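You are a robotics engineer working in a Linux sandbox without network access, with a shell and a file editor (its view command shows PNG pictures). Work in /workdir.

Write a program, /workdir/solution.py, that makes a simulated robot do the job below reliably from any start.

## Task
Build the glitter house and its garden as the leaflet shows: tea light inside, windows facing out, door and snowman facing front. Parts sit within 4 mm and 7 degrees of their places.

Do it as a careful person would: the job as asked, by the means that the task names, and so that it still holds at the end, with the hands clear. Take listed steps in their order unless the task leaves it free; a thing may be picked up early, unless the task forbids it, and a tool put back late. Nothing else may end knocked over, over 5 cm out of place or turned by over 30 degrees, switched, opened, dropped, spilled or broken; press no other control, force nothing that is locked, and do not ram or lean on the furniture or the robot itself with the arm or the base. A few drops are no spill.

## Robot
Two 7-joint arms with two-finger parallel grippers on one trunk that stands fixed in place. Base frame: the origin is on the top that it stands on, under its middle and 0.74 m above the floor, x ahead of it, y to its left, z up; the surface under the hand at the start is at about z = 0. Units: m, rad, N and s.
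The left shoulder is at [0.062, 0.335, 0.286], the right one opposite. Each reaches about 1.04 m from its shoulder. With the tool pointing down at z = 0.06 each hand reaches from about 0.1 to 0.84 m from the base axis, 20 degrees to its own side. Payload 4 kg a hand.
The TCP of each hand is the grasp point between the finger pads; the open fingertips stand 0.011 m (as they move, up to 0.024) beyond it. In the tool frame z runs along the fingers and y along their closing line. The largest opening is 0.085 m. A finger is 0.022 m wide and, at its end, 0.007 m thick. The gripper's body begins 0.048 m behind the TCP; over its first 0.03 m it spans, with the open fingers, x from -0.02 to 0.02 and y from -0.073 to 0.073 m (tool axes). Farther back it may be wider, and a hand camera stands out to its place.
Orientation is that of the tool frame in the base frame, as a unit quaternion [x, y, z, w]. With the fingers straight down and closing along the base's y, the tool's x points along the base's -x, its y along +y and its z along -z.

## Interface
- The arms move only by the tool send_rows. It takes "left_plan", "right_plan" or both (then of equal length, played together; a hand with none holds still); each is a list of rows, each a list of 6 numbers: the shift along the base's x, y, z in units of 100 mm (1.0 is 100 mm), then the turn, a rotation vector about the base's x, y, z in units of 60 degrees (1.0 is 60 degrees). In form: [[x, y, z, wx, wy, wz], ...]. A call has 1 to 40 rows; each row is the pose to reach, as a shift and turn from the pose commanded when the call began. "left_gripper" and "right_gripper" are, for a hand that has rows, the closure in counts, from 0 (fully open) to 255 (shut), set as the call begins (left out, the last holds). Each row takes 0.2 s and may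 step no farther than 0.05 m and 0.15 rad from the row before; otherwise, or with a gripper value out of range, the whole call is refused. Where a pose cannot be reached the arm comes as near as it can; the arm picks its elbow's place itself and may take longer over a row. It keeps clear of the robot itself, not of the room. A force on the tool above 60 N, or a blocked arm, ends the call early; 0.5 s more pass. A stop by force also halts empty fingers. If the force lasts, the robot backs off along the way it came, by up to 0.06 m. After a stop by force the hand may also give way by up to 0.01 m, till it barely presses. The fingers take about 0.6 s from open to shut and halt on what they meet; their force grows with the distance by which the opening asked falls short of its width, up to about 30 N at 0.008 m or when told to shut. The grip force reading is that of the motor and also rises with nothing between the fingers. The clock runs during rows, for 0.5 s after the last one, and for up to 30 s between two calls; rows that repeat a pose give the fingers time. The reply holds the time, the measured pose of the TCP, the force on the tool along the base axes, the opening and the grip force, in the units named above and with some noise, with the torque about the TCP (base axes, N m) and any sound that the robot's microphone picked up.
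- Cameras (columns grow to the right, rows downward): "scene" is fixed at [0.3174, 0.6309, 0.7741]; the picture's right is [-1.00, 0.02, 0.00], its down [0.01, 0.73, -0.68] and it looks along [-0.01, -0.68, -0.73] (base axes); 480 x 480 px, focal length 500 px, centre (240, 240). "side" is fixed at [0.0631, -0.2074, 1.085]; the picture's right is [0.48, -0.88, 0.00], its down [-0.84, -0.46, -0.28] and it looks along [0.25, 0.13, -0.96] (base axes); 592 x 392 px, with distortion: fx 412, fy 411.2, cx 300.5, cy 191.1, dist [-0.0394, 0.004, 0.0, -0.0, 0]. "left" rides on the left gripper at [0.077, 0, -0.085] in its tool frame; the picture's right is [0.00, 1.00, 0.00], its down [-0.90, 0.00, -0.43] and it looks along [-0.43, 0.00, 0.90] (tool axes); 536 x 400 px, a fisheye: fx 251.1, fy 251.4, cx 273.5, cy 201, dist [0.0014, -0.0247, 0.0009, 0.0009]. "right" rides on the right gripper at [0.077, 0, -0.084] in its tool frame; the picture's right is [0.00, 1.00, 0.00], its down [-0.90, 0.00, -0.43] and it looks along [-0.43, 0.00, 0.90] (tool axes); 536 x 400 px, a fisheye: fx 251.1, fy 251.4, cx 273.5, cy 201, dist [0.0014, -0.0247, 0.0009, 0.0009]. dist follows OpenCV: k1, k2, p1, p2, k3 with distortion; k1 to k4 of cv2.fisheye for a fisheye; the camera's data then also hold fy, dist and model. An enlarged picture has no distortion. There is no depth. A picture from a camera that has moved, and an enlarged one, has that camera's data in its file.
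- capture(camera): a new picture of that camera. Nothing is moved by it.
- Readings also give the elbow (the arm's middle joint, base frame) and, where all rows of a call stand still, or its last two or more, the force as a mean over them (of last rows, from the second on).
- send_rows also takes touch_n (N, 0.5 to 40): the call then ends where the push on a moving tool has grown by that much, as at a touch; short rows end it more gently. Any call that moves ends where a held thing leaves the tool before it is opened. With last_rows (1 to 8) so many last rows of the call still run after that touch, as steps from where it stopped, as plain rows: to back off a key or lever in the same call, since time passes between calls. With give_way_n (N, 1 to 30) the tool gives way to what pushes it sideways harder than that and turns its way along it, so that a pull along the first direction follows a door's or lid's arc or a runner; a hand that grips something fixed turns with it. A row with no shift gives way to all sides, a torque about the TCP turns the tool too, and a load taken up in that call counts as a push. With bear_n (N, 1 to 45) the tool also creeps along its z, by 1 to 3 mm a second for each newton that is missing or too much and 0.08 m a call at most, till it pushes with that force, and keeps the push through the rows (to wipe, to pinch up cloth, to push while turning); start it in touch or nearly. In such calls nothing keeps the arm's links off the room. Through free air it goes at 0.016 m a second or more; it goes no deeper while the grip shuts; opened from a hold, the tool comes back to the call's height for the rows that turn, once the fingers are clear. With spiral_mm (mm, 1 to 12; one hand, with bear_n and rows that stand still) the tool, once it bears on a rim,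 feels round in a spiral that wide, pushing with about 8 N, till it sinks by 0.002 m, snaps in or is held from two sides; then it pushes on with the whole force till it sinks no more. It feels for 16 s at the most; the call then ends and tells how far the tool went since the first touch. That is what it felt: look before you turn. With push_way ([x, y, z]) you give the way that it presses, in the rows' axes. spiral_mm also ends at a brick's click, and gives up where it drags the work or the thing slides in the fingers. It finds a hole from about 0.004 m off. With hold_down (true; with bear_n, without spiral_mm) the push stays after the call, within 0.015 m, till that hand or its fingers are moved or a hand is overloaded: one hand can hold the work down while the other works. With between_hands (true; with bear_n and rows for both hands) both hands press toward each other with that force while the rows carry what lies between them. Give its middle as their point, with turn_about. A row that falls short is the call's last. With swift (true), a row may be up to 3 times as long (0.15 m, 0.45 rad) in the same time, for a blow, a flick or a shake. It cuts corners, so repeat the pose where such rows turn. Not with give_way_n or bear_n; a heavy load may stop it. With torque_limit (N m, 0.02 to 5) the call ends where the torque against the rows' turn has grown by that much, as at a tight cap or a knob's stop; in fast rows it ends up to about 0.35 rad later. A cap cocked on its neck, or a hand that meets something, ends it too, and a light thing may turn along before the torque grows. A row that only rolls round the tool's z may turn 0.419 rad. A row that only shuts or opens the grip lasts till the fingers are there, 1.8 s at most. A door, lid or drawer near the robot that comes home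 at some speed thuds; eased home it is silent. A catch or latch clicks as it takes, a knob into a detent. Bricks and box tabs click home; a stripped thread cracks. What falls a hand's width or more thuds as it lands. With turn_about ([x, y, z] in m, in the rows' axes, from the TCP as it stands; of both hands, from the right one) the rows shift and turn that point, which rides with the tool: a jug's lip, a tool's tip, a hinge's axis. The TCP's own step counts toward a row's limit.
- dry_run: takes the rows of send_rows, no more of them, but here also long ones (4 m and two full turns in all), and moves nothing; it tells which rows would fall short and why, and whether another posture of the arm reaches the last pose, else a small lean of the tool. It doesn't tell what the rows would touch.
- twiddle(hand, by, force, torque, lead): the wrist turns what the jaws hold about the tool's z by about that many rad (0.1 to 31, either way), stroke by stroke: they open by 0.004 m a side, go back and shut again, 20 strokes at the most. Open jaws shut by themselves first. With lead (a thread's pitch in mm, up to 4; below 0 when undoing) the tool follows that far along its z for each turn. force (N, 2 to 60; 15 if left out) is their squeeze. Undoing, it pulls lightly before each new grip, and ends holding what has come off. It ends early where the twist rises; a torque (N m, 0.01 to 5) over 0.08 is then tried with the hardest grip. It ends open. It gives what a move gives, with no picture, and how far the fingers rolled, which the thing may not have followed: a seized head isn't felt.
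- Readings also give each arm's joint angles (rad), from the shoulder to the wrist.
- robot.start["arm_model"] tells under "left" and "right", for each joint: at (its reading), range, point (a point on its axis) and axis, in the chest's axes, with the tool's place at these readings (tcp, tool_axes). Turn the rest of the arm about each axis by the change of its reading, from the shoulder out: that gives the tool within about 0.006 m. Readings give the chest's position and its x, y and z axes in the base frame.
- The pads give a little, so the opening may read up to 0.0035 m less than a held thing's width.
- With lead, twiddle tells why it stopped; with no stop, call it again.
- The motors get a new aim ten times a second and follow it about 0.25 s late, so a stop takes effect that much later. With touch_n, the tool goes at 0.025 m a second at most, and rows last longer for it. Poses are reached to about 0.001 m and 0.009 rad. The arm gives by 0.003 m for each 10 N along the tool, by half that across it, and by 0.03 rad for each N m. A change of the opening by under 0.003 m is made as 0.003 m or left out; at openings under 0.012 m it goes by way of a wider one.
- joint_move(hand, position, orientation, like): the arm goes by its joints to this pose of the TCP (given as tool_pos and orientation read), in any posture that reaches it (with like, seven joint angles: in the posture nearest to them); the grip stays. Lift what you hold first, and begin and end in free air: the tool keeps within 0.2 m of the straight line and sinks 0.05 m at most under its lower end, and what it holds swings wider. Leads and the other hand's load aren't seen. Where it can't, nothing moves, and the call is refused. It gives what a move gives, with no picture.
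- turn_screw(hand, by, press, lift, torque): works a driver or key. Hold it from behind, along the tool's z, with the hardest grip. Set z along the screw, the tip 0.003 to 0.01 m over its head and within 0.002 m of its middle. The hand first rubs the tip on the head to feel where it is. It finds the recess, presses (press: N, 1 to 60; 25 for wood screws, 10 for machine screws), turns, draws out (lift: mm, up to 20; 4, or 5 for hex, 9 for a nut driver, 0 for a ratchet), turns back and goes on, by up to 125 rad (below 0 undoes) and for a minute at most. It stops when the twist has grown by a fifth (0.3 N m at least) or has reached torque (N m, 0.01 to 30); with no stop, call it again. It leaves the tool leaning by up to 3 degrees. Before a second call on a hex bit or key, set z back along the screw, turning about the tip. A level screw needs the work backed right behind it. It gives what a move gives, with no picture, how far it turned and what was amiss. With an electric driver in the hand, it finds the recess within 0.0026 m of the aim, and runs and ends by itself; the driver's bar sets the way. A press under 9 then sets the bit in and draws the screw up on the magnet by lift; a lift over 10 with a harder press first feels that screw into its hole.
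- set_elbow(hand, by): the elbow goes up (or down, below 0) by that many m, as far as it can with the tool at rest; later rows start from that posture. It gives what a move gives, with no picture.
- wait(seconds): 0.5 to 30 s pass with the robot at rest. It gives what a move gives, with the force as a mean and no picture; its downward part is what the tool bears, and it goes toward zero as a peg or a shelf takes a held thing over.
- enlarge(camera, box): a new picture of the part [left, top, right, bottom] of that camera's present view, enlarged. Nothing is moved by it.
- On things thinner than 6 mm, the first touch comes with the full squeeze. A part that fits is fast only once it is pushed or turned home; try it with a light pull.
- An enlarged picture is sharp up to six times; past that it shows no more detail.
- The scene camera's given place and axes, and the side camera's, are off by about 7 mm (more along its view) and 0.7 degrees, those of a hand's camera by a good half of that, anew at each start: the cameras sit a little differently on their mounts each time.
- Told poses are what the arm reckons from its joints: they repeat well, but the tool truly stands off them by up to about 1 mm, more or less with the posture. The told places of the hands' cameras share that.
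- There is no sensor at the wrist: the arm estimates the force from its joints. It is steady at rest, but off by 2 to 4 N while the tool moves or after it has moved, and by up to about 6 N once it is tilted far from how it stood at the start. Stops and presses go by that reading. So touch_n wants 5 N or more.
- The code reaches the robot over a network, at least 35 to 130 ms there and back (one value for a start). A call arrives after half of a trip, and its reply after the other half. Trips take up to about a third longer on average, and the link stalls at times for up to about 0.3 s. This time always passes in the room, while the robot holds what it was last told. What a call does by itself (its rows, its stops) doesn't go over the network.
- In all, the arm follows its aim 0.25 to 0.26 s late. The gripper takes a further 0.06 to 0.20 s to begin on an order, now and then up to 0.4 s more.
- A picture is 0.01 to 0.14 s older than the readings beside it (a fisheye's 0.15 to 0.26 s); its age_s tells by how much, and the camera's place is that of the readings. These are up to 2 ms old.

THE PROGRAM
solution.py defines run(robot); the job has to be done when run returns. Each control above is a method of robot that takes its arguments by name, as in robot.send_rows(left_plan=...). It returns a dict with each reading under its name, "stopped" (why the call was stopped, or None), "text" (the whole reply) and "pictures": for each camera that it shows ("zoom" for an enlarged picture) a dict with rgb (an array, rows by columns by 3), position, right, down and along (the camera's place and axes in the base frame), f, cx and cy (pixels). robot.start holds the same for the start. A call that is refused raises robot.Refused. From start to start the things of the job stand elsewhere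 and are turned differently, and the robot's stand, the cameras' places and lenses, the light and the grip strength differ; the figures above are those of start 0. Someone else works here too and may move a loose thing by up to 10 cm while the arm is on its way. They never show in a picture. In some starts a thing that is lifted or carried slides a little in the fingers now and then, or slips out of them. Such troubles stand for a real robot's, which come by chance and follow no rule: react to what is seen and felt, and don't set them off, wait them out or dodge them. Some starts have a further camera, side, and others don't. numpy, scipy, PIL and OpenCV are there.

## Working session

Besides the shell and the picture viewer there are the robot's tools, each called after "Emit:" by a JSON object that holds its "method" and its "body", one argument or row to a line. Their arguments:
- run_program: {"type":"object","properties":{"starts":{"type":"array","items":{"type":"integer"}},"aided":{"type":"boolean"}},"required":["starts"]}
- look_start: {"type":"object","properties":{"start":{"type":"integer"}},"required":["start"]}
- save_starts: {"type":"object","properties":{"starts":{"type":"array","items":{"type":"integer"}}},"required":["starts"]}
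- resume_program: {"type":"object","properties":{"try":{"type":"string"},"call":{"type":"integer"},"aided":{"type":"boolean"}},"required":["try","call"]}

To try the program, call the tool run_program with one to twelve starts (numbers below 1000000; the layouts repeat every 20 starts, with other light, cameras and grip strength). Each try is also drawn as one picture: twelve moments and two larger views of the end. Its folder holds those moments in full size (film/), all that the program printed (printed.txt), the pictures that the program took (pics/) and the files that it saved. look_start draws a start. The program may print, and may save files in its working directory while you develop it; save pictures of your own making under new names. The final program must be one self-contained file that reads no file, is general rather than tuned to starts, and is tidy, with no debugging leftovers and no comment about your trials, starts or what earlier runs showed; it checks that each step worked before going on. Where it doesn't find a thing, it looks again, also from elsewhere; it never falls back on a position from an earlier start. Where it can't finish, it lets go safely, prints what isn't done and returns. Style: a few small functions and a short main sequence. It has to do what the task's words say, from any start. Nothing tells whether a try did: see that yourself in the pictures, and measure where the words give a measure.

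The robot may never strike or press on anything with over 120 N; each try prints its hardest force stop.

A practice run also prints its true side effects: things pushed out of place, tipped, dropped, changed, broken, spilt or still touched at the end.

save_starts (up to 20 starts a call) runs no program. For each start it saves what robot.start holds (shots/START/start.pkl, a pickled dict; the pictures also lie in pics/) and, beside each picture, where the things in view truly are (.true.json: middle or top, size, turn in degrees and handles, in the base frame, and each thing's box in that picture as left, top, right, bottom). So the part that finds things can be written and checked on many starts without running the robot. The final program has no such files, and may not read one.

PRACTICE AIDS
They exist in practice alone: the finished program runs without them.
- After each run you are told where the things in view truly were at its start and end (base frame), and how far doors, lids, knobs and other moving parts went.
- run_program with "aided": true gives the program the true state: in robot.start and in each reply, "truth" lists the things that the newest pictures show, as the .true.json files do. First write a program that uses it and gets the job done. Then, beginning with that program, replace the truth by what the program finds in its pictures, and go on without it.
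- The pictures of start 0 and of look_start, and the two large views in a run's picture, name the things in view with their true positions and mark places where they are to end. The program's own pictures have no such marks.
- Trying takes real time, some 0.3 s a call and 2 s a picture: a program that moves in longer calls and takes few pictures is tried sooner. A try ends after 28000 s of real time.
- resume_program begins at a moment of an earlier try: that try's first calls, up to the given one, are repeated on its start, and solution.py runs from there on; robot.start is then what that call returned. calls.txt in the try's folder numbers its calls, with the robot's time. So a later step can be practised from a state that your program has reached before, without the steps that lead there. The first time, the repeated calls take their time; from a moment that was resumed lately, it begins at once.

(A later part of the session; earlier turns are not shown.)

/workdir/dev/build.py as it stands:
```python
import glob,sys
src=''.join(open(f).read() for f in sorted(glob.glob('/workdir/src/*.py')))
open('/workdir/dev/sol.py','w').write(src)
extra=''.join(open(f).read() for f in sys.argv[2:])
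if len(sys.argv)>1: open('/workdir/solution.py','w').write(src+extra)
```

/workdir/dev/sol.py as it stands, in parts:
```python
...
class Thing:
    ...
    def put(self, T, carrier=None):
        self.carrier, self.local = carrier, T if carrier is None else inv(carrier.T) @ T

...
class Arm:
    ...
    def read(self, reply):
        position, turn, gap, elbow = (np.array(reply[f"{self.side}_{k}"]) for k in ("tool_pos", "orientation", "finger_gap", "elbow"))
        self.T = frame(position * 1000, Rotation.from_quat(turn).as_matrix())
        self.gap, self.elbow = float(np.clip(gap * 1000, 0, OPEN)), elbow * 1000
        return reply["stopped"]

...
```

```bash
cd /workdir; cat dev/fakeall.sh; (bash dev/fakeall.sh > /tmp/fakeall.txt 2>&1 &); cat src/a_geometry.py; awk 'length>135{print FILENAME": "FNR": "length}' src/*.py; python3 -m pyflakes dev/sol.py 2>&1 | head
```

```text
export OMP_NUM_THREADS=1 OPENBLAS_NUM_THREADS=1
python3 dev/fake.py ${1:-0 1 2 3 4 5 6 7 8 9} > /tmp/a.txt 2>&1 &
python3 dev/fake.py ${2:-10 11 12 13 14 15 16 17 18 19} > /tmp/b.txt 2>&1; wait; cat /tmp/a.txt /tmp/b.txt
"""Builds the glitter house and its garden in the leaflet's order.

Every thing is modelled as a few convex solids. The hand cameras find the things by matching these models
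to their pictures, and grips and paths are chosen by testing a model of the hand against them.
Lengths are in mm, angles in degrees unless said otherwise, poses are 4 x 4 matrices.
"""
import copy
import heapq
import itertools
from collections import Counter, namedtuple
from functools import lru_cache

import cv2
import numpy as np
from numpy.linalg import inv, norm
from scipy.ndimage import gaussian_filter1d
from scipy.spatial import ConvexHull
from scipy.spatial.transform import Rotation

UP = np.array([0.0, 0.0, 1.0])


class Trouble(Exception):
    """A step did not work out."""


class Stuck(Exception):
    """The job cannot be finished."""


class Lost(Trouble):
    """A thing is not where it was thought to be."""

    def __str__(self):
        return f"the {self.args[0].name} is not seen"


# ---------------------------------------------------------------- geometry

def frame(position, rotation=np.eye(3)):
    T = np.eye(4)
    T[:3, :3], T[:3, 3] = rotation, position
    return T


def pose(x=0, y=0, z=0, yaw=0, pitch=0, roll=0):
    return frame((x, y, z), Rotation.from_euler("ZYX", (yaw, pitch, roll), degrees=True).as_matrix())


def nudge(d):
    """The pose of a shift d[:3] and a rotation vector d[3:]."""
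    return frame(d[:3], cv2.Rodrigues(np.radians(d[3:]))[0])


def shifted(T, by):
    return frame(T[:3, 3] + by, T[:3, :3])


def moved(T, points):
    return points @ T[:3, :3].T + T[:3, 3]


def unit(v):
    return v / (norm(v, axis=-1, keepdims=True) + 1e-12)


def angle(a, b):
    return np.degrees(np.arccos(np.clip(np.sum(a * b, axis=-1), -1, 1)))


def turn_between(A, B):
    return np.degrees(Rotation.from_matrix(A[:3, :3].T @ B[:3, :3]).magnitude())


def yaw_of(T):
    return np.degrees(np.arctan2(T[1, 0], T[0, 0]))


def box(xs, ys, zs):
    return np.array(list(itertools.product(xs, ys, zs)), float)


def plate(outline, ys=(-1.5, 1.5)):
    return np.array([(x, y, z) for x, z in outline for y in ys], float)


def lathe(profile, sides=18, at=(0, 0)):
    turns = np.arange(sides) * 2 * np.pi / sides
    return np.array([(at[0] + r * np.cos(t), at[1] + r * np.sin(t), z) for r, z in profile for t in turns])


def mirrored(points):
    return points * (-1, 1, 1)


def rod(a, b, radius):
    along = unit(np.subtract(b, a))
    side = unit(np.cross(along, (0.31, 0.83, 0.46)))
    ring = lathe([(radius, 0)], 10) @ np.array([side, np.cross(along, side), along])
    return np.vstack([ring + a, ring + b])


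class Solid:
    """A convex body of one colour, as the planes of its faces."""

    def __init__(self, colour, corners):
        self.colour, self.corners, self.hull = colour, corners, ConvexHull(corners)
        _, first = np.unique(np.round(self.hull.equations, 4), axis=0, return_index=True)
        self.planes = self.hull.equations[first]
        self.middle = (corners.min(0) + corners.max(0)) / 2
        self.radius = norm(corners - self.middle, axis=1).max()

    def distance(self, points):
        return (points @ self.planes[:, :3].T + self.planes[:, 3]).max(1)

    def pierce(self, origin, rays):
        """Where rays enter each plane and where they leave it."""
        slope = rays @ self.planes[:, :3].T + 1e-12
        reach = -(self.planes[:, :3] @ origin + self.planes[:, 3]) / slope
        return np.where(slope < 0, reach, -np.inf), np.where(slope > 0, reach, np.inf)

    def edge_points(self, spacing):
        """Rows of: point, direction, and the normals of the two faces that meet there."""
        rows, normals = [], self.hull.equations[:, :3]
        for i, corners in enumerate(self.hull.simplices):
            for k, j in enumerate(self.hull.neighbors[i]):
                a, b = self.corners[np.delete(corners, k)]
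                if j > i and normals[i] @ normals[j] < 0.9999 and norm(b - a) > 0.5:
                    n = max(1, round(norm(b - a) / spacing))
                    rows += [[*(a + (b - a) * (s + 0.5) / n), *unit(b - a), *normals[i], *normals[j]] for s in range(n)]
        return np.array(rows)

    def face_points(self, spacing):
        """Rows of: point and normal, spread evenly over the surface."""
        a, b, c = self.corners[self.hull.simplices].transpose(1, 0, 2)
        area = np.cumsum(norm(np.cross(b - a, c - a), axis=1) / 2)
        k = np.arange(max(1, round(area[-1] / spacing ** 2)))
        face = np.searchsorted(area, (k + 0.5) / len(k) * area[-1])
        u, v = np.sqrt(k * 0.7548777 % 1)[:, None], (k * 0.5698403 % 1)[:, None]
        return np.hstack([(1 - u) * a[face] + u * (1 - v) * b[face] + u * v * c[face], self.hull.equations[face, :3]])


class Shape:
    """Solids that make up one thing, less its hollows, with points on its outer faces and edges."""

    def __init__(self, pieces, spacing=None, hollows=()):
        self.solids, self.hollows = ([Solid(colour, corners) for colour, corners in group] for group in (pieces, hollows))
        self.corners = np.vstack([s.corners for s in self.solids])
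        self.middle = (self.corners.min(0) + self.corners.max(0)) / 2
        self.radius = norm(self.corners - self.middle, axis=1).max()
        if spacing:
            faces = [self.outside(s.face_points(spacing), s, 0.01) for s in self.solids]
            self.faces, self.spacing = np.vstack(faces), spacing
            self.colours = np.concatenate([np.full(len(f), s.colour) for f, s in zip(faces, self.solids)])
            self.edges = np.vstack([self.outside(s.edge_points(spacing / 2), s, -0.2) for s in self.solids])
            self.cloud = np.vstack([self.faces[:, :3], self.edges[::2, :3], self.corners])
            for hollow in self.hollows:
                rim = hollow.edge_points(spacing / 3)
                rim = rim[rim[:, 2] > hollow.corners[:, 2].max() - 0.01]
                walls = np.where(rim[:, 8:9] > 0.99, rim[:, 9:], rim[:, 6:9])
                self.edges = np.vstack([self.edges, np.column_stack([rim[:, :6], np.tile(UP, (len(rim), 1)), -walls])])
            self.outline = self.corners[ConvexHull(self.corners).vertices]

    def outside(self, rows, own, margin):
        for solid in self.solids:
            if solid is not own and len(rows):
                rows = rows[solid.distance(rows[:, :3]) > margin]
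        return rows

    def distance(self, other, T, limit):
        """The distance, up to a limit, to another shape at the pose T."""
        middle, points = moved(T, other.middle), None
        if norm(middle - self.middle) < self.radius + other.radius + limit:
            for solid in self.solids:
                if solid.distance(middle[None])[0] < other.radius + limit:
                    points = moved(T, other.cloud) if points is None else points
                    limit = min(limit, solid.distance(points).min())
        return limit


class Thing:
    """A shape at a pose, T. It moves along with its carrier."""

    rests, freedom, faint, twin = None, (10, 10, 0, 0, 0, 4), False, None

    def __init__(self, name, shape, T=np.eye(4), carrier=None):
        self.name, self.shape = name, shape
        self.put(T, carrier)

    def put(self, T, carrier=None):
        self.carrier, self.local = carrier, T if carrier is None else inv(carrier.T) @ T

    T = property(lambda self: self.local if self.carrier is None else self.carrier.T @ self.local,
                 lambda self, T: self.put(T, self.carrier))

    def rides_on(self, other):
        return self.carrier is other or isinstance(self.carrier, Thing) and self.carrier.rides_on(other)

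    def pose_on(self, other):
        return self.local if self.carrier is other else self.carrier.pose_on(other) @ self.local

    def middle(self):
        return moved(self.T, self.shape.middle)

    def slots(self):
        """Poses in which something would hold it upright."""
        return []

    def settle(self):
        pass


def cast(origin, rays, things):
    """First hits of unit rays: their distance, colour and normal."""
    reach, colour, normal = np.full(len(rays), np.inf), np.full(len(rays), UNKNOWN), np.zeros((len(rays), 3))

    def passing(o, d, body):
        to = body.middle - o
        return np.flatnonzero(d @ to > np.sqrt(to @ to - body.radius ** 2) if to @ to > body.radius ** 2 else np.ones(len(d)))

    for thing in things:
        R, o, d = thing.T[:3, :3], moved(inv(thing.T), origin), rays @ thing.T[:3, :3]
        near, hits = passing(o, d, thing.shape), np.zeros(len(rays), bool)
        for solid in thing.shape.solids if len(near) else ():
            k = near[passing(o, d[near], solid)]
            if len(k):
                entries, exits = solid.pierce(o, d[k])
                hit = (0 < entries.max(1)) & (entries.max(1) < np.minimum(exits.min(1), reach[k]))
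                k, entries = k[hit], entries[hit]
                hits[k], reach[k], colour[k], normal[k] = True, entries.max(1), solid.colour, solid.planes[entries.argmax(1), :3] @ R.T
        for hollow in thing.shape.hollows if hits.any() else ():
            k = np.flatnonzero(hits)[passing(o, d[hits], hollow)]
            k = k[hollow.distance(o + d[k] * reach[k, None]) < 0.01]
            exits = hollow.pierce(o, d[k])[1]
            reach[k], colour[k], normal[k] = exits.min(1), hollow.colour, -hollow.planes[exits.argmin(1), :3] @ R.T
    return reach, lit(colour, normal[:, 2]), normal
python3.13: No module named pyflakes
```

```bash
cd /workdir; cat dev/fake.py | cut -c1-220
```

```text
# kinematic stand-in for the robot, to test the planning on all layouts
from kit_truth import *
import time
ARG=sys.argv[1:]
def true_pose(s,name,shape):
    t=[t for t in truth(s) if t['name']==name][0]; c=np.array(t['centre'])*1000; mid=shape.middle.copy()
    if 'head' in name: mid[:2]=0
    if t['tilt']==0: return S.pose(*c,t['yaw'])@S.pose(*-mid)
    rng=np.random.default_rng(s+int(os.environ.get('SEED',0)))
    R=S.pose(yaw=t['yaw'],roll=t['tilt']) if 'roof' in name else S.pose(yaw=t['yaw']+180*(s in (17,5))+(0 if 'SEED' not in os.environ else rng.uniform(-12,12)),roll=t['tilt'])@S.pose(yaw=rng.uniform(-60,60)+180)
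    return R,c
import os
class FA(S.Arm):
    clock=0
    def follow(self,poses,gap=None,**o):
        prev=self.T
        for T in poses:
            assert S.norm(T[:3,3]-prev[:3,3])<50 and S.turn_between(T,prev)<8.59; prev=T
        FA.clock+=0.2*len(poses)+0.8
        self.T=poses[-1]; self.elbow=self.raised_elbow(self.T)
        if gap is not None: self.gap=gap
    def reaches(self,poses): return True
    def holds(self,part): self.gap=self.width; return True
    def reset_posture(self): self.T=self.home; self.elbow=self.raised_elbow(self.T)
class FB(S.Builder):
    def view(self,arm,*a): FA.clock+=2; return S.Thing("",None,arm.camera())
    def check(self,*a): pass
    def examine(self,*a): return True
    def find_again(self,t): self.lost=None; raise S.Stuck('no plan')
    def measure(self,*a): FA.clock+=4
_choose=S.Planner.choose
def choose(self):
        part=self.part; t0=time.time(); p=_choose(self) or S.Pusher(self.cell,part,0).choose()
        if not p:
            print('    NO PLAN',part.name,round(time.time()-t0),part.middle().round())
            if 'WHY' in os.environ:
                rows=[]
                for c,arm,g in self.takes(part.grips+part.spare_grips):
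                    T=part.T@g.T; h=S.Hand(arm,g.width+S.PLAY,[]); low=h.lowest(T)
                    if low>0 and arm.strain(T)<1.1: rows.append((min((round(S.Hand(arm,g.width+S.PLAY,[t]).clearance(T,8),1),t.name) for t in self.obstacles[arm]),round(low),arm.side,round(arm.strain(T),2),arm.waypoint(T
                for r in sorted(rows,key=lambda r:-r[0][0])[:8]: print('     ',*r)
            return p
        if isinstance(p,S.Push):
            T=p.outcome[-1][1]; print('    PUSH',part.name,p.arm.side,'press',p.force,len(p.path),'rows',part.middle().round(),'->',S.moved(T,part.shape.middle).round(),'turn',round(S.turn_between(T,part.T)),'lean',round
        ob=self.obstacles[p.arm]; g=p.giver or p
        a,b=part.T@g.grip.T,S.hand_pose(p)
        r=[S.Hand(q.arm,q.grip.width+S.PLAY,self.obstacles[q.arm]).clearance(T,8) for q,T in ((g,a),(p,b))]
        txt=f"{part.name[:12]}:{'H' if p.giver else ''}{p.arm.side[0]}{'*'+p.support.name if p.support is not part.support else ''} l{S.angle(a[:3,2],-S.UP):.0f}/{S.angle(b[:3,2],-S.UP):.0f} r{r[0]:.1f}/{r[1]:.1f} s{g.ar
        if S.hover_height(p,part,ob)>120: txt+=str([(t.name,round(S.Hand(p.arm,p.grip.width,[t],(part.shape,S.inv(p.grip.T))).clearance(S.hand_pose(p,140),5))) for t in ob if S.Hand(p.arm,p.grip.width,[t],(part.shape,S.i
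        if 'ALL' in os.environ or min(r)<2.5 or '*' in txt or ':H' in txt or 'l0/0' not in txt or time.time()-t0>8: print('   ',txt,flush=True)
        return p
S.Planner.choose=choose
if 'DEAD' in os.environ:
    _de=S.Planner.dead_end; _wk=S.Planner.workable
    def de(self,plan):
        new=plan.seat.tobytes() not in self.rooms; r=_de(self,plan)
        if new: print('      dead',r,plan.seat[:3,3].round(),plan.seat[:3,2].round(1))
        return r
    S.Planner.dead_end=de
    def wk(self,plan):
        r=_wk(self,plan); print('        workable',bool(r),plan.arm.side,plan.arm.waypoint(self.part.T@plan.grip.T)[0].round(),plan.arm.waypoint(S.hand_pose(plan))[0].round()); return r
    S.Planner.workable=wk
_travel=S.Cell.travel
def travel(self,arm,goal,gap=None):
    r=_travel(self,arm,goal,gap)
    if not r and 'TRAV' in os.environ:
        h=self.hand(arm,gap); print('      no way',arm.side,arm.waypoint(arm.T)[0].round(),arm.waypoint(goal)[0].round(),len(list(h.ways_out(arm.T))),len(list(h.ways_out(goal))),round(arm.strain(goal),2),self.other(arm).
    return r
S.Cell.travel=travel
LF={1:(452,-10),2:(488,26),4:(487,9),5:(489,17),6:(491,6),9:(499,-96),10:(497,14),12:(498,-8),14:(451,-67),18:(448,148),19:(398,-12),16:(401,148)}
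TR={1:(280,-686),9:(324,-736),14:(284,-735),16:(232,-535),18:(280,-535),19:(222,-634),15:(334,-586),13:(281,-641)}
S.Arm=FA; S.fit=S.refine=lambda *a,**k:[1]
for s in map(int,ARG):
    class R: start=pickle.load(open(f'/workdir/shots/{s}/start.pkl','rb'))
    b=FB(R); tn={t.name:t for t in true_things(s)}; FA.clock=0; t0=time.time()
    b.base.T=tn['snowy base'].T; b.racks[0].T=tn['left rack'].T; b.racks[1].T=tn['right rack'].T
    lf=S.Thing('leaflet',S.leaflet_shape(),S.pose(*LF.get(s,(max(b.base.T[0,3]+125,[t for t in true_things(s) if t.name=='door wall'][0].T[0,3]+122),b.base.T[1,3]+15,-90))[:2],0,-90))
    b.scene=[b.base,*b.racks,lf,S.Thing('room wall',S.Shape([(S.CREAM,S.box((0,50),(-900,900),(0,700)))]),S.pose(max(b.base.T[0,3]+350,lf.T[0,3]+228)))]
    b.scene.append(S.Thing('tray',S.Shape([(S.UNKNOWN,S.box((-141,141),(-123,123),(0,70)))],10),S.pose(*TR.get(s,(lf.T[0,3]-160,round((b.racks[1].T[1,3]+315)/50)*50-636)),0,-90)))
    for p in b.parts:
        if p.carrier is None:
            T=true_pose(s,{'tea light':'battery tea light','roof':'house roof'}.get(p.name,p.name),p.shape)
            p.T=S.set_down(p.shape,T[0][None,:3,:3],T[1][None,:2],b.scene)[0] if isinstance(T,tuple) else T
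    b.scene+=b.parts
    for a in b.arms: a.reset_posture()
    ONLY=os.environ.get('ONLY')
    print(s,'tour',len(b.tour()) if not ONLY else '')
    try:
        for p in b.parts:
            if p.carrier is None and not ONLY: b.look_at(p,22,[b.look_at(p,22)])
        for p in b.parts:
            if 'FLAT' in os.environ and any(k in p.name for k in os.environ['FLAT'].split(',')):
                rng=np.random.default_rng(s+int(os.environ.get('SEED',0))); tilt,roll=p.rests[rng.integers(len(p.rests))]
                R=S.pose(yaw=rng.uniform(0,360),roll=tilt)@S.pose(yaw=rng.uniform(-1,1)*roll*('roof' not in p.name)+90*rng.integers(4)*('lamp' in p.name))
                spots=b.free_spots(p); p.put(S.set_down(p.shape,R[None,:3,:3],np.array([spots[rng.integers(3)]],float),b.scene)[0]); print('  flat',p.name,tilt,p.middle().round())
            if ONLY and not any(k in p.name for k in ONLY.split(',')): p.put(p.support.T@p.seats[0],p.support); continue
            try: b.install(p)
            except S.Stuck as e: print('   STUCK',e); p.put(p.support.T@p.seats[0],p.support)
    except (S.Trouble,S.Stuck) as e: print('   TROUBLE',e)
    print('   clock',round(FA.clock),'cpu',round(time.time()-t0),flush=True)
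```

```bash
cd /workdir; sed -i 's/T=p.outcome\[-1\]\[1\]/T=p.outcome/' dev/fake.py; sleep 540; cat /tmp/a.txt /tmp/b.txt | grep -c clock; cat /tmp/a.txt /tmp/b.txt | grep "NO PLAN\|Error\|STUCK\|TROUBLE"
```

```text
11
```

```bash
cd /workdir; for i in $(seq 55); do pgrep -f dev/fake.py >/dev/null || break; sleep 10; done; cat /tmp/a.txt /tmp/b.txt | grep clock | tr '\n' ' '; cat /tmp/a.txt /tmp/b.txt | grep "NO PLAN\|Error\|STUCK\|TROUBLE"
```

```text
   clock 1190 cpu 79    clock 1219 cpu 110    clock 1156 cpu 82    clock 1190 cpu 76    clock 1157 cpu 99    clock 1204 cpu 103    clock 1151 cpu 68    clock 1134 cpu 78    clock 1157 cpu 63    clock 1130 cpu 42    clock 1212 cpu 102    clock 1219 cpu 76    clock 1151 cpu 73    clock 1148 cpu 77    clock 1124 cpu 90    clock 1172 cpu 86    clock 1232 cpu 99    clock 1223 cpu 82    clock 1216 cpu 70    clock 1215 cpu 52 
```

```bash
cd /workdir; python3 - <<'EOF'
s=open('dev/fake.py').read()
if 'UPSIDE' not in s:
    s=s.replace("            if ONLY and not any(","            if 'UPSIDE' in os.environ and p.twin is not None: p.put(p.T@p.twin)\n            if ONLY and not any(")
    open('dev/fake.py','w').write(s)
EOF
export OMP_NUM_THREADS=1; (UPSIDE=1 ALL=1 ONLY="left wall,right wall" timeout 280 python3 dev/fake.py 8 3 > /tmp/u.txt 2>&1 &); FLAT="left wall,left fence,left teal" ONLY="left wall,left fence,left teal" ALL=1 timeout 280 python3 dev/fake.py 5 11 2>&1 | cut -c1-150; sleep 20; cut -c1-150 /tmp/u.txt
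```

```text
5 tour 
  flat left wall 0 [190. 120.  36.]
    left wall:r l0/0 r8.0/8.0 s0.37/0.42 h86 t1
  flat left teal tree half 0 [190. 120.  51.]
    left teal tr:r l0/0 r8.0/2.6 s0.42/0.76 h107 t1
  flat left fence 0 [160.   0.  24.]
    left fence:r l15/15 r8.0/5.8 s0.42/0.63 h20 t1
   clock 209 cpu 8
11 tour 
  flat left wall 90 [ 130. -120.    2.]
    left wall:Hr l0/0 r4.6/8.0 s0.31/0.51 h86 t1
  flat left teal tree half 90 [ 130. -120.    2.]
    left teal tr:Hr l0/0 r2.4/2.6 s0.34/0.67 h107 t1
  flat left fence 90 [ 130. -120.    2.]
    left fence:Hr l0/0 r3.5/5.8 s0.50/0.47 h20 t2
   clock 303 cpu 11
8 tour 
    left wall:Hl l30/0 r8.0/8.0 s0.28/0.31 h86 t3
    right wall:Hl l30/0 r8.0/8.0 s0.40/0.37 h86 t3
   clock 202 cpu 9
3 tour 
    left wall:Hl l30/0 r8.0/8.0 s0.24/0.36 h86 t3
    right wall:Hl l30/0 r8.0/8.0 s0.34/0.42 h86 t3
   clock 203 cpu 9
```

```bash
cd /workdir; cat dev/hook_drop.py | cut -c1-240; cat dev/dstat.py | cut -c1-200; sed -n 80,120p dev/hook.py | cut -c1-200
```

```text
# ---- development hook: lets some parts go while they are carried, to test the recovery
import zlib
DROP = {'armed': None, 'done': set(), 'rng': None}
_go = Arm.go
def go(self, poses, gap=None):
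    if DROP['armed'] and DROP['armed'][0] is self and len(poses) > 3:
        DROP['armed'][1] -= 1
        if DROP['armed'][1] < 0:
            DROP['armed'] = None; k = int(min(len(poses) - 1, 3 + DROP['rng'].geometric(1 / 7)))
            _go(self, poses[:k]); self.fingers(self.width + 9); self.follow([self.T] * 3, max(0, self.width - 6)); note('DROPPED', v6(self.T)[:3])
            raise Trouble('the held thing left the tool')
    _go(self, poses, gap)
Arm.go = go
_place = Builder.place
def place(self, part, plan):
    if DROP['rng'] is None: DROP['rng'] = np.random.default_rng(zlib.crc32(self.arms[0].lens['rgb'].tobytes()))
    if part.name not in DROP['done'] and plan.support is part.support:
        DROP['done'].add(part.name)
        if DROP['rng'].random() < 0.55 and not (part.name == 'tea light' and plan.arm.side == 'left'): DROP['armed'] = [plan.arm, 0 if DROP['rng'].random() < 0.93 else 1]
    try: _place(self, part, plan)
    finally: DROP['armed'] = None
Builder.place = place
def build(self):
    for _ in range(40):
        part = next((p for p in self.parts if p.carrier is not p.support), None)
        if not part: return
        try: self.install(part)
        except Stuck as e:
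            print('GAVE UP', part.name, ':', e); self.lost = None
            for arm in self.arms:
                try: self.put_away(arm)
                except Trouble: pass
            self.parts = [p for p in self.parts if p is not part and p.support is not part and not (p.name == 'roof' and part.name in ('back wall', 'door wall'))]
Builder.build = build
FUTILE = Counter()
def limited(cls, name, word):
    old = getattr(cls, name)
    def new(self, thing, *a):
        try: return old(self, thing, *a)
        except Trouble as e:
            FUTILE[thing.name] += word in str(e)
            if FUTILE[thing.name] > 2: raise Stuck(str(e))
            raise
    setattr(cls, name, new)
limited(Cell, 'find_again', 'nowhere'); limited(Builder, 'move', 'no way to handle')
_print = lambda *a, **k: 'GAVE' in str(a[0]) and sys.stdout.write(' '.join(map(str, a)) + '\n') if 'file' not in k else (k['file'].write(' '.join(map(str, a)) + '\n'), k['file'].flush())
import glob,re,sys,collections
C=collections.Counter(); F=collections.Counter()
for f in sorted(glob.glob(f'/workdir/runs/{sys.argv[1]}*/log.txt')):
    L=open(f).read().split('\n')
    for i,l in enumerate(L):
        m=re.search(r'PRINT ([a-z ]+): .*left the tool',l)
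        if not m or 'DROPPED' not in ''.join(L[i-4:i]): continue
        n=m.group(1); out=[]; k=n.replace('left ','').replace('right ',''); C[k]+=1
        for q in L[i+1:]:
            if 'fit_closely' in q and n in q and '2v True' in q: out.append('t'+q.split('/')[-1][-5:].split('.')[0])
            if 'nowhere' in q and 'PRINT' in q: out.append('?')
            if 'choose' in q and n in q: out.append(('slide' if 'press 14' in q else 'tip') if 'PUSH' in q else 'H' if 'HANDOVER' in q else 'NONE' if 'NONE' in q else re.search(r' on (\w+)',q).group(1
            g=re.search(r'gap ([\d.]+)',q)
            if g and out and out[-1] in('H','wall','base','table','tree'): out.append('g'+g.group(1))
            if 'PRINT' in q and 'left the tool' in q: out.append('drop')
            if f'install {n} DONE' in q: out.append('DONE'); break
            if 'GAVE UP' in q or 'Stopped' in q: out.append('FAIL'); F[k]+=1; break
        if 'FAIL' in out or len(out)>7 or 'back' in n: print(f.split('/')[-2][9:],l.split()[0],n,' '.join(out)[:150])
print({k:f'{F[k]}/{C[k]}' for k in C},sum(F.values()),sum(C.values()))
logged(Pusher, 'choose', lambda s, p: plan_text(s.part, p))
_slid = has_slid
def has_slid(part, freedom, start, *a):
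    r = _slid(part, freedom, start, *a)
    if r: note('SLID', part.name, v6(inv(start) @ part.T))
    return r
logged(Builder, 'inspect', lambda s, r: r)
logged(Builder, 'lower', lambda s, r, t, p, h, g: f'{h}->{g[-1][2, 3]}')
logged(Builder, 'pick', lambda s, r, t, p: t.name)
logged(Builder, 'place', lambda s, r, t, p: t.name)
logged(Builder, 'install', lambda s, r, t: f'{t.name} DONE')
_print = print
def print(*a, **k):
    if 'file' not in k: note('PRINT', *a)
    _print(*a, **k)
logged(Cell, 'find_again', lambda s, r, t: t.name)
_run = run
def run(robot):
    t0 = time.time()
    try: _run(robot)
    except Exception: note(traceback.format_exc()); print(traceback.format_exc()[-400:])
    finally:
        pickle.dump(SNAPS, open('snaps.pkl', 'wb')); note('END real', round(time.time() - t0), 'cpu', round(time.process_time()))
```

```bash
cd /workdir/dev; sed -i "s/if DROP\['rng'\].random() < 0.55 and not/if DROP['rng'].random() < (0 if part.name in ('back wall', 'door wall') else 0.75 if part.rack else 0.4) and not/" hook_drop.py; python3 build.py x hook.py hook_drop.py
```

```text
(no output)
```

Emit:
{"method": "run_program", "body": {
  "starts": [220,223,227,230,234,238],
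  "aided": true
}}

```text
start 220: the program ran to its end; ended at 2908 s after 1446 calls; force stops 0; side effects: none; picture: runs/052_start220/film.png
truly, at the start (base frame, m): snowy base middle [0.369, -0.046, 0.013], turned -99.0 degrees; battery tea light middle [0.305, 0.155, 0.037], turned 0.0 degrees; door wall middle [0.365, 0.303, 0.066], turned -84.0 degrees; back wall middle [0.421, 0.309, 0.066], turned -84.0 degrees; side wall middle [0.381, 0.192, 0.042], turned -84.0 degrees; side wall middle [0.433, 0.198, 0.042], turned -84.0 degrees; house roof middle [0.394, -0.459, 0.049], turned 74.0 degrees; green tree half middle [0.234, -0.289, 0.057], turned -82.0 degrees; teal tree half middle [0.345, -0.274, 0.057], turned -82.0 degrees; green tree half middle [0.29, -0.282, 0.057], turned -82.0 degrees; teal tree half middle [0.401, -0.267, 0.057], turned -82.0 degrees; picket fence middle [0.255, 0.291, 0.029], turned -84.0 degrees; picket fence middle [0.31, 0.297, 0.029], turned -84.0 degrees; snowman body middle [0.125, -0.416, 0.025], turned 94.0 degrees; snowman head middle [0.143, -0.38, 0.012], turned 93.0 degrees; street lamp middle [0.265, -0.442, 0.053], turned -82.0 degrees
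truly, at the end (base frame, m): snowy base middle [0.369, -0.046, 0.013], turned -99.0 degrees; battery tea light middle [0.4, -0.052, 0.04], turned 9.0 degrees; door wall middle [0.363, -0.045, 0.067], turned -100.0 degrees; back wall middle [0.434, -0.057, 0.067], turned 80.0 degrees; side wall middle [0.19, 0.04, 0.036], turned -9.0 degrees; side wall middle [0.393, -0.093, 0.043], turned -10.0 degrees; house roof middle [0.401, -0.052, 0.115], turned -100.0 degrees; green tree half middle [0.425, 0.046, 0.058], turned -100.0 degrees; teal tree half middle [0.425, 0.046, 0.058], turned -9.0 degrees; green tree half middle [0.386, -0.151, 0.058], turned -99.0 degrees; teal tree half middle [0.386, -0.151, 0.058], turned 171.0 degrees; picket fence middle [0.287, -0.112, 0.03], turned -99.0 degrees; picket fence middle [0.313, 0.042, 0.03], turned -99.0 degrees; snowman body middle [0.351, 0.03, 0.034], turned -51.0 degrees; snowman head middle [0.351, 0.03, 0.064], turned -100.0 degrees; street lamp middle [0.33, -0.109, 0.054], turned 81.0 degrees
GAVE UP left wall : there is no way to handle it

start 223: the program ran to its end; ended at 3054 s after 1309 calls; force stops 0; side effects: none; picture: runs/052_start223/film.png
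truly, at the start (base frame, m): snowy base middle [0.37, -0.002, 0.013], turned -91.0 degrees; battery tea light middle [0.279, 0.19, 0.037], turned -97.0 degrees; door wall middle [0.384, 0.344, 0.066], turned -91.0 degrees; back wall middle [0.44, 0.344, 0.066], turned -91.0 degrees; side wall middle [0.386, 0.232, 0.042], turned -91.0 degrees; side wall middle [0.438, 0.232, 0.042], turned -91.0 degrees; house roof middle [0.396, -0.37, 0.059], turned -132.0 degrees; green tree half middle [0.253, -0.227, 0.057], turned -90.0 degrees; teal tree half middle [0.365, -0.227, 0.057], turned -90.0 degrees; green tree half middle [0.309, -0.227, 0.057], turned -90.0 degrees; teal tree half middle [0.421, -0.227, 0.057], turned -90.0 degrees; picket fence middle [0.273, 0.346, 0.029], turned -91.0 degrees; picket fence middle [0.328, 0.345, 0.029], turned -91.0 degrees; snowman body middle [0.066, -0.192, 0.025], turned -136.0 degrees; snowman head middle [0.169, -0.153, 0.015], turned 36.0 degrees; street lamp middle [0.263, -0.383, 0.053], turned -90.0 degrees
truly, at the end (base frame, m): snowy base middle [0.37, -0.002, 0.013], turned -91.0 degrees; battery tea light middle [0.402, -0.003, 0.04], turned -59.0 degrees; door wall middle [0.364, -0.002, 0.067], turned -91.0 degrees; back wall middle [0.436, -0.003, 0.067], turned 89.0 degrees; side wall middle [0.403, 0.04, 0.043], turned 179.0 degrees; side wall middle [0.401, -0.045, 0.043], turned -1.0 degrees; house roof middle [0.402, -0.003, 0.115], turned -91.0 degrees; green tree half middle [0.412, 0.097, 0.058], turned -91.0 degrees; teal tree half middle [0.412, 0.097, 0.058], turned 179.0 degrees; green tree half middle [0.402, -0.103, 0.058], turned 89.0 degrees; teal tree half middle [0.402, -0.103,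 0.058], turned 0.0 degrees; picket fence middle [0.299, -0.079, 0.03], turned 89.0 degrees; picket fence middle [0.302, 0.077, 0.03], turned -91.0 degrees; snowman body middle [0.341, 0.07, 0.034], turned -8.0 degrees; snowman head middle [0.342, 0.07, 0.064], turned -90.0 degrees; street lamp middle [0.341, -0.07, 0.054], turned 90.0 degrees

start 227: the program ran to its end; ended at 4115 s after 1568 calls; force stops 0; side effects: none; picture: runs/052_start227/film.png
truly, at the start (base frame, m): snowy base middle [0.309, 0.018, 0.013], turned -90.0 degrees; battery tea light middle [0.258, 0.213, 0.037], turned 19.0 degrees; door wall middle [0.367, 0.351, 0.066], turned -86.0 degrees; back wall middle [0.423, 0.355, 0.066], turned -86.0 degrees; side wall middle [0.378, 0.24, 0.042], turned -86.0 degrees; side wall middle [0.43, 0.243, 0.042], turned -86.0 degrees; house roof middle [0.404, -0.351, 0.059], turned -152.0 degrees; green tree half middle [0.253, -0.227, 0.057], turned -90.0 degrees; teal tree half middle [0.365, -0.227, 0.057], turned -90.0 degrees; green tree half middle [0.309, -0.227, 0.057], turned -90.0 degrees; teal tree half middle [0.421, -0.227, 0.057], turned -90.0 degrees; picket fence middle [0.256, 0.344, 0.029], turned -86.0 degrees; picket fence middle [0.311, 0.348, 0.029], turned -86.0 degrees; snowman body middle [0.285, -0.443, 0.025], turned 152.0 degrees; snowman head middle [0.178, -0.4, 0.015], turned 128.0 degrees; street lamp middle [0.263, -0.383, 0.053], turned -90.0 degrees
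truly, at the end (base frame, m): snowy base middle [0.309, 0.018, 0.013], turned -90.0 degrees; battery tea light middle [0.341, 0.018, 0.04], turned -105.0 degrees; door wall middle [0.303, 0.017, 0.067], turned -90.0 degrees; back wall middle [0.375, 0.017, 0.067], turned 90.0 degrees; side wall middle [0.341, 0.06, 0.043], turned 179.0 degrees; side wall middle [0.34, -0.025, 0.043], turned 0.0 degrees; house roof middle [0.444, -0.302, 0.049], turned -178.0 degrees; green tree half middle [0.349, 0.117, 0.058], turned -90.0 degrees; teal tree half middle [0.349, 0.117, 0.058], turned 179.0 degrees; green tree half middle [0.342, -0.083, 0.058], turned -90.0 degrees; teal tree half middle [0.342, -0.083, 0.058], turned 0.0 degrees; picket fence middle [0.238, -0.06, 0.03], turned -90.0 degrees; picket fence middle [0.239, 0.096, 0.03], turned -90.0 degrees; snowman body middle [0.279, 0.089, 0.034], turned -85.0 degrees; snowman head middle [0.279, 0.09, 0.064], turned -90.0 degrees; street lamp middle [0.28, -0.05, 0.054], turned 180.0 degrees
GAVE UP roof : the right wall is nowhere to be seen

start 230: the program ran to its end; ended at 3529 s after 1411 calls; force stops 1, the hardest at 79 N; side effects: none; picture: runs/052_start230/film.png
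truly, at the start (base frame, m): snowy base middle [0.32, -0.021, 0.013], turned -89.0 degrees; battery tea light middle [0.305, 0.159, 0.019], turned 4.0 degrees; door wall middle [0.373, 0.354, 0.066], turned -85.0 degrees; back wall middle [0.428, 0.359, 0.066], turned -85.0 degrees; side wall middle [0.386, 0.242, 0.042], turned -85.0 degrees; side wall middle [0.438, 0.247, 0.042], turned -85.0 degrees; house roof middle [0.419, -0.406, 0.049], turned -101.0 degrees; green tree half middle [0.253, -0.227, 0.057], turned -90.0 degrees; teal tree half middle [0.365, -0.227, 0.057], turned -90.0 degrees; green tree half middle [0.309, -0.227, 0.057], turned -90.0 degrees; teal tree half middle [0.421, -0.227, 0.057], turned -90.0 degrees; picket fence middle [0.262, 0.344, 0.029], turned -85.0 degrees; picket fence middle [0.317, 0.349, 0.029], turned -85.0 degrees; snowman body middle [0.176, -0.41, 0.025], turned 115.0 degrees; snowman head middle [0.491, -0.281, 0.012], turned -98.0 degrees; street lamp middle [0.263, -0.383, 0.053], turned -90.0 degrees
truly, at the end (base frame, m): snowy base middle [0.32, -0.021, 0.013], turned -89.0 degrees; battery tea light middle [0.353, -0.021, 0.04], turned 4.0 degrees; door wall middle [0.312, -0.021, 0.066], turned -89.0 degrees; back wall middle [0.4, 0.099, 0.023], turned 167.0 degrees; side wall middle [0.351, 0.021, 0.043], turned -179.0 degrees; side wall middle [0.352, -0.063, 0.043], turned 1.0 degrees; house roof middle [0.419, -0.406, 0.049], turned -100.0 degrees; green tree half middle [0.327, -0.015, 0.072], turned -89.0 degrees; teal tree half middle [0.365, -0.227, 0.057], turned -90.0 degrees; green tree half middle [0.355, -0.121, 0.058], turned -90.0 degrees; teal tree half middle [0.355, -0.121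, 0.058], turned 1.0 degrees; picket fence middle [0.251, -0.1, 0.03], turned -89.0 degrees; picket fence middle [0.249, 0.056, 0.03], turned -90.0 degrees; snowman body middle [0.29, 0.05, 0.034], turned -76.0 degrees; snowman head middle [0.29, 0.05, 0.064], turned -92.0 degrees; street lamp middle [0.293, -0.09, 0.054], turned -90.0 degrees
GAVE UP back wall : there is no way to handle it
GAVE UP left green tree half : there is no way to handle it

start 234: the program ran to its end; ended at 2880 s after 1119 calls; force stops 0; side effects: none; picture: runs/052_start234/film.png
truly, at the start (base frame, m): snowy base middle [0.25, -0.08, 0.013], turned -84.0 degrees; battery tea light middle [0.231, 0.146, 0.037], turned 10.0 degrees; door wall middle [0.324, 0.245, 0.066], turned -90.0 degrees; back wall middle [0.38, 0.245, 0.066], turned -90.0 degrees; side wall middle [0.328, 0.133, 0.042], turned -90.0 degrees; side wall middle [0.38, 0.133, 0.042], turned -90.0 degrees; house roof middle [0.446, -0.391, 0.049], turned 92.0 degrees; green tree half middle [0.203, -0.327, 0.057], turned -90.0 degrees; teal tree half middle [0.315, -0.327, 0.057], turned -90.0 degrees; green tree half middle [0.259, -0.327, 0.057], turned -90.0 degrees; teal tree half middle [0.371, -0.327, 0.057], turned -90.0 degrees; picket fence middle [0.213, 0.245, 0.029], turned -90.0 degrees; picket fence middle [0.268, 0.245, 0.029], turned -90.0 degrees; snowman body middle [0.286, -0.557, 0.025], turned -141.0 degrees; snowman head middle [0.067, -0.411, 0.015], turned 43.0 degrees; street lamp middle [0.213, -0.483, 0.053], turned -90.0 degrees
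truly, at the end (base frame, m): snowy base middle [0.25, -0.081, 0.013], turned -84.0 degrees; battery tea light middle [0.283, -0.077, 0.04], turned -3.0 degrees; door wall middle [0.243, -0.081, 0.066], turned -84.0 degrees; back wall middle [0.315, -0.073, 0.067], turned 96.0 degrees; side wall middle [0.278, -0.035, 0.043], turned -174.0 degrees; side wall middle [0.287, -0.119, 0.043], turned 6.0 degrees; house roof middle [0.283, -0.077, 0.115], turned -84.0 degrees; green tree half middle [0.262, -0.246, 0.002], turned -63.0 degrees; teal tree half middle [0.314, -0.327, 0.057], turned -90.0 degrees; green tree half middle [0.295, -0.176, 0.058], turned -84.0 degrees; teal tree half middle [0.295, -0.177, 0.058], turned 6.0 degrees; picket fence middle [0.189, -0.166, 0.03], turned -84.0 degrees; picket fence middle [0.173, -0.011, 0.03], turned -84.0 degrees; snowman body middle [0.213, -0.012, 0.034], turned -56.0 degrees; snowman head middle [0.213, -0.012, 0.064], turned -85.0 degrees; street lamp middle [0.23, -0.151, 0.054], turned 96.0 degrees
GAVE UP left green tree half : there is no way to handle it

start 238: the program ran to its end; ended at 2401 s after 1015 calls; force stops 0; side effects: none; picture: runs/052_start238/film.png
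truly, at the start (base frame, m): snowy base middle [0.25, 0.081, 0.013], turned -92.0 degrees; battery tea light middle [0.259, 0.237, 0.013], turned -19.0 degrees; door wall middle [0.324, 0.452, 0.066], turned -87.0 degrees; back wall middle [0.38, 0.455, 0.066], turned -87.0 degrees; side wall middle [0.333, 0.34, 0.042], turned -87.0 degrees; side wall middle [0.385, 0.343, 0.042], turned -87.0 degrees; house roof middle [0.444, -0.234, 0.049], turned 92.0 degrees; green tree half middle [0.203, -0.127, 0.057], turned -90.0 degrees; teal tree half middle [0.315, -0.127, 0.057], turned -90.0 degrees; green tree half middle [0.259, -0.127, 0.057], turned -90.0 degrees; teal tree half middle [0.371, -0.127, 0.057], turned -90.0 degrees; picket fence middle [0.213, 0.447, 0.029], turned -87.0 degrees; picket fence middle [0.268, 0.449, 0.029], turned -87.0 degrees; snowman body middle [0.247, -0.348, 0.025], turned 36.0 degrees; snowman head middle [0.162, -0.328, 0.015], turned -5.0 degrees; street lamp middle [0.213, -0.283, 0.053], turned -90.0 degrees
truly, at the end (base frame, m): snowy base middle [0.25, 0.081, 0.013], turned -92.0 degrees; battery tea light middle [0.282, 0.08, 0.04], turned 177.0 degrees; door wall middle [0.244, 0.081, 0.067], turned -92.0 degrees; back wall middle [0.314, 0.079, 0.067], turned 88.0 degrees; side wall middle [0.283, 0.123, 0.043], turned 178.0 degrees; side wall middle [0.281, 0.038, 0.043], turned -2.0 degrees; house roof middle [0.282, 0.08, 0.115], turned -92.0 degrees; green tree half middle [0.234, -0.105, 0.021], turned 4.0 degrees; teal tree half middle [0.315, -0.127, 0.057], turned -90.0 degrees; green tree half middle [0.259, -0.127, 0.057], turned -90.0 degrees; teal tree half middle [0.371, -0.127, 0.057], turned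 -90.0 degrees; picket fence middle [0.178, 0.005, 0.03], turned 88.0 degrees; picket fence middle [0.182, 0.161, 0.03], turned 89.0 degrees; snowman body middle [0.222, 0.154, 0.034], turned 13.0 degrees; snowman head middle [0.222, 0.154, 0.064], turned -95.0 degrees; street lamp middle [0.22, 0.014, 0.054], turned -93.0 degrees
GAVE UP left green tree half : the left green tree half does not get to its place
GAVE UP right green tree half : the right green tree half does not get to its place
```

```bash
cd /workdir; python3 dev/dstat.py 052; grep -l Traceback runs/052*/log.txt; grep -h "PUSH" runs/052*/log.txt | cut -c1-120
```

```text
220 198 left wall t70 table g60.0 H g60.0 drop t103 H g60.0 NONE NONE NONE NONE NONE NONE FAIL
220 712 right green tree half t105 table g2.9 table g2.9 table g2.9 tree g2.9 tree g3.2 base g3.2 DONE
223 219 left wall t63 table g60.0 H g0.0 t90 H g0.0 t90 H g0.0 t90 H g0.0 t90 H g60.0 DONE
223 623 left green tree half t89 table g0.0 t89 H g0.0 t89 H g26.0 DONE
227 329 roof t10 ? ? ? FAIL
227 1080 right teal tree half t78 table g48.1 drop t90 H g25.9 DONE
230 390 left wall t89 table g72.1 H g0.0 t90 H g59.8 DONE
230 546 right wall t93 table g72.1 drop t113 table g59.8 drop t89 H g0.0 t89 H g59.8 DONE
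230 747 left green tree half t1 NONE NONE t1 NONE NONE t1 NONE NONE FAIL
230 1244 left fence t90 H g45.8 drop t90 H g45.8 DONE
234 343 left green tree half t90 NONE NONE t90 NONE NONE t90 NONE NONE FAIL
234 689 right teal tree half t78 table g36.0 table g0.0 t90 H g26.0 DONE
238 473 left green tree half FAIL
238 734 snowman body t102 table g28.1 table g29.6 base g29.6 DONE
{'wall': '1/10', 'green tree half': '3/10', 'teal tree half': '0/6', 'fence': '0/9', 'street lamp': '0/3', 'roof': '1/2', 'snowman body': '0/2', 'snowman head': '0/1'} 5 43
```

```bash
cd /workdir; awk '$1>=325 && $1<=400' runs/052_start227/log.txt | sed 's/, /,/g; s/\.0\b//g' | cut -c1-190 | head -50
```

```text
 325  651 pick roof
 329  657 DROPPED [412.1,-301.4,248.3]
 329  657 place RAISED Trouble the held thing left the tool
 329  657 PRINT roof: the held thing left the tool
 330  658.5   send_rows right gap 0 32.3 F [-2.4,-0.1,1.9] z 248.3  
 336  669.2 spot #50 roof 0.52 [439.6,-301,10.2,-16.5,1.9,-178.2]
 339  684.6 fit_closely #51 examine roof 0.85 1v True col 0.75 [438.4,-301.3,9.3,-16.7,-0.2,-177.4] true[0.1,-1.9,0.1] y-179/-178 t11/10.8
 342  694.8 fit_closely #52 examine roof 0.83 2v True col 0.85 [438,-302.5,9.8,-16.6,-0.3,-177.7] true[0.6,-0.7,-0.4] y-179/-178 t11/10.7
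 342  694.8 find_again roof
 356  725.7 #53 inspect base 0.88 d[0.7,1.5,0,-0,-0,0.1] true[-1.8,0.7,-1.2] y-90/-90 t0/0.1
 356  725.7 #53 inspect tea light 0.70 d[-0.6,-0.5,-0.2,-0.4,0.6,0] true[-1.4,0.5,0.3] y-105/-90 t0/0.8
 356  725.7 #53 inspect back wall 0.88 d[0.3,0,-0.7,-0,-0.1,0] true[-1.8,-0,-0.1] y90/90 t0/0.2
 356  725.7 #53 inspect door wall 0.93 d[0.3,0.3,-0.9,0,0.1,-0.1] true[-2,0.1,0.1] y-90/-90 t0/0.2
 356  725.7 #53 inspect left wall 0.96 d[-0.3,0.2,-0.9,0.2,0,-0.1] true[-1.2,0.4,-0.5] y180/180 t0/0.1
 356  725.7 #53 inspect right wall 0.76 d[-0.1,-0.6,-0.5,-0.6,-0.2,-0.3] true[-1.3,0.6,-0.7] y180/-1 t180/0.6
 356  725.7 #53 inspect right wall 0.81 d[-0.1,-0.2,-0.3,-0.6,0.3,-0.4] true[-1.3,0.4,-1] y180/180 t180/179.9
 360  739.7 fit_closely #54 examine right wall 0.98 1v True col 0.97 [341.5,-24.4,79.3,0,-179.9,0.1] true[-0.5,-0.5,-0.3] y180/-180 t180/179.9
 365  748.8 fit_closely #55 examine right wall 0.92 2v True col 0.72 [341.9,-24,78.8,-0.3,-180,0.2] true[-0.9,-0.9,0.2] y180/180 t180/179.9
 375  765.8 spot #56 right wall -0.17 [374.1,13.4,103.1,-92.4,-94.6,-46.4]
 379  793.4 fit_closely #57 examine right wall 0.88 1v False col 0.00 [386.6,66.8,32.2,94.7,-2,1.3] true[-44.3,29.1,13.7] y180/-1 t0/94.7
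 382  804.2 fit_closely #58 examine right wall 0.66 2v False col 0.56 [405.6,36.2,35.1,78,-69.4,-72.8] true[-27.8,23.3,10.8] y180/-90 t0/94.6
 382  804.2 spot #58 right wall 0.01 [298.8,-5.7,53.9,25.3,91.7,10.8]
 385  830.2 fit_closely #59 examine right wall 0.44 1v False col 0.67 [375.2,-1.1,32.9,-77.2,-77.3,63.4] true[1.2,-24.1,17] y180/90 t180/101
 389  844.8 fit_closely #60 examine right wall 0.62 2v False col 0.00 [376.9,5.1,15.7,74.7,-61.8,-73.2] true[-0,-28,26.3] y180/-87 t180/88.3
 389  844.8 spot #60 right wall -0.16 [362.7,-23.3,25.8,-17.7,-3,-85]
 393  881.5 fit_closely #61 examine right wall 0.93 1v True col 0.99 [363.7,-25.5,81.2,-156.4,-0.3,2.3] true[-21.7,-13.9,-5.2] y180/1 t180/156.4
 400  904.1 fit_closely #62 examine right wall 0.69 2v False col 0.89 [394.5,2.6,20.6,74.5,-67.8,-72.7] true[-17.5,-27.7,23.4] y180/-90 t180/91.6
```

```bash
cd /workdir; awk '$1>=465 && $1<=600' runs/052_start238/log.txt | sed 's/, /,/g; s/\.0\b//g' | cut -c1-170 | uniq -f2 | head -36
```

```text
 465 1058.8 #70 check tree rack 0.79  | left green tree half 0.74 d[-1.2,0.4,0,-0.1,0.1,-0.1] true[-0.5,-1.1,-0] y-90/-90 t0/0.2
 468 1064.3   send_rows left gap 2.7 28.9 F [-0.2,1.8,0.2] z 92.3  
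 469 1066 pick left green tree half
 472 1072.5   send_rows left gap 12.1 0.1 F [0.1,1.4,-0.6] z 290.8  ['heard: thud']
 473 1074.3 DROPPED [258.8,61.8,290.7]
 473 1074.3 place RAISED Trouble the held thing left the tool
 473 1074.3 PRINT left green tree half: the held thing left the tool
 474 1075.8   send_rows left gap 0 27.1 F [0.2,1.4,-0.6] z 290.7  
 480 1086.1 spot #71 left green tree half -0.38 [110.8,-86.8,10,-4.9,15.1,43]
 485 1109.4 fit_closely #72 examine left green tree half 0.33 1v False col 0.00 [67.5,-68.2,-4.2,-34.7,47.8,-88.5] true[126.8,-27.4,-5.7] y4/-98 t92/52.8
 488 1121.1 fit_closely #73 examine left green tree half 0.19 2v False col 0.04 [83.7,-61.1,2,-16.2,42.9,-70.4] true[117.1,-33.2,-18.4] y4/-82 t92/42.8
 488 1121.1 spot #73 left green tree half -0.42 [340.4,110.9,-0.1,-20.3,19.3,-90.1]
 491 1145.2 fit_closely #74 examine left green tree half 0.06 1v False col 0.00 [380.5,74,14.6,-43.5,5.7,28] true[-142.1,-212.8,-30.6] y4/24 t92/43.4
 495 1160.6 fit_closely #75 examine left green tree half 0.24 2v False col 0.04 [368.5,65.4,9.5,-12.1,-51.2,-82.1] true[-114,-201.2,-22.8] y4/-98 t92/47.8
 495 1160.6 spot #75 left green tree half -0.39 [295.9,-66.1,6.3,7.6,-15.8,176]
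 498 1186.8 fit_closely #76 examine left green tree half 0.71 1v False col 0.00 [244.5,-78.1,25.4,-32,53,-16.4] true[-27.1,-65.7,7.4] y-90/-39 t0/61.7
 501 1198.9 fit_closely #77 examine left green tree half 0.25 2v False col 0.05 [298.1,-116.4,-3.6,-88.6,-3.5,9.1] true[-57,-38,23.3] y4/8 t92/88.6
 547 1265.8 spot #77 left green tree half -0.15 [229.2,-53.8,21.3,-5.5,128.1,-122.3]
 550 1300.2 fit_closely #78 examine left green tree half 0.84 1v True col 0.40 [229.8,-53.8,22.4,91.8,3.6,3.1] true[0.5,0.6,0.3] y4/4 t92/91.9
 553 1312.3 fit_closely #79 examine left green tree half 0.65 2v False col 0.41 [229.9,-53.8,23.2,-4.8,127.3,-123.1] true[0.3,0.6,-0.5] y4/-176 t92/91.9
 553 1312.3 spot #79 left green tree half -0.36 [57.8,-413.4,-3,-23.7,20.3,-44.2]
 556 1346.5 fit_closely #80 examine left green tree half 0.58 1v False col 0.00 [71.8,-423.3,63.8,-111.5,59.3,-4.3] true[165.4,261.3,23.3] y-90/-47 t0/126.2
 559 1358.4 fit_closely #81 examine left green tree half 0.13 2v False col 0.03 [25.5,-401.4,66.8,-112,63.4,-50.4] true[191.6,261.8,16.4] y-90/-66 t0/120.9
 559 1358.4 spot #81 left green tree half -0.24 [121.4,-647.6,18.3,-33,7.6,-0.7]
 562 1393.5 fit_closely #82 examine left green tree half 0.04 1v False col 0.04 [121.4,-646.7,19.1,-33,9.1,-1.2] true[129.7,492.1,-4.3] y-90/-4 t0/34.3
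 564 1404.4   SHORT [-9.9 -5.3 -2.4] 5.9 [-91.  22. -25. 103.   7.  63.  20.] 12
 564 1404.4 find_again RAISED Trouble the arm fell short
 564 1404.4 PRINT left green tree half: the arm fell short
 566 1407.3   SHORT [8.1 4.9 3.5] 4.7 [-84.  22. -22. 101.  13.  65.   0.] 6
 566 1407.3 find_again RAISED Trouble the arm fell short
 566 1407.3 PRINT left green tree half: the arm fell short
 572 1416.5 spot #83 left green tree half -0.36 [259.7,-672.3,2.4,20.3,-4.9,-0.8]
 574 1439   SHORT [-2.3 -2.   0.2] 0.6 [-80.  47.  -9.  64.  -2.  86. -28.] 13
 575 1439 fit_closely #84 examine left green tree half 0.84 1v False col 0.00 [267.3,-698.6,-0.9,-1.2,1.5,74.5] true[-8.7,570.1,6.9] y-90/75 t0/1.8
 577 1446.8   send_rows right gap 85 0 F [-1.8,-1,-0.1] z 182.7 stopped in row 3 (right hand): the arm was blocked; the commanded pose is now the measured one 
 577 1446.8 find_again RAISED Trouble stopped in row 3 (right hand): the arm was blocked; the commanded pose is now the measured one
```

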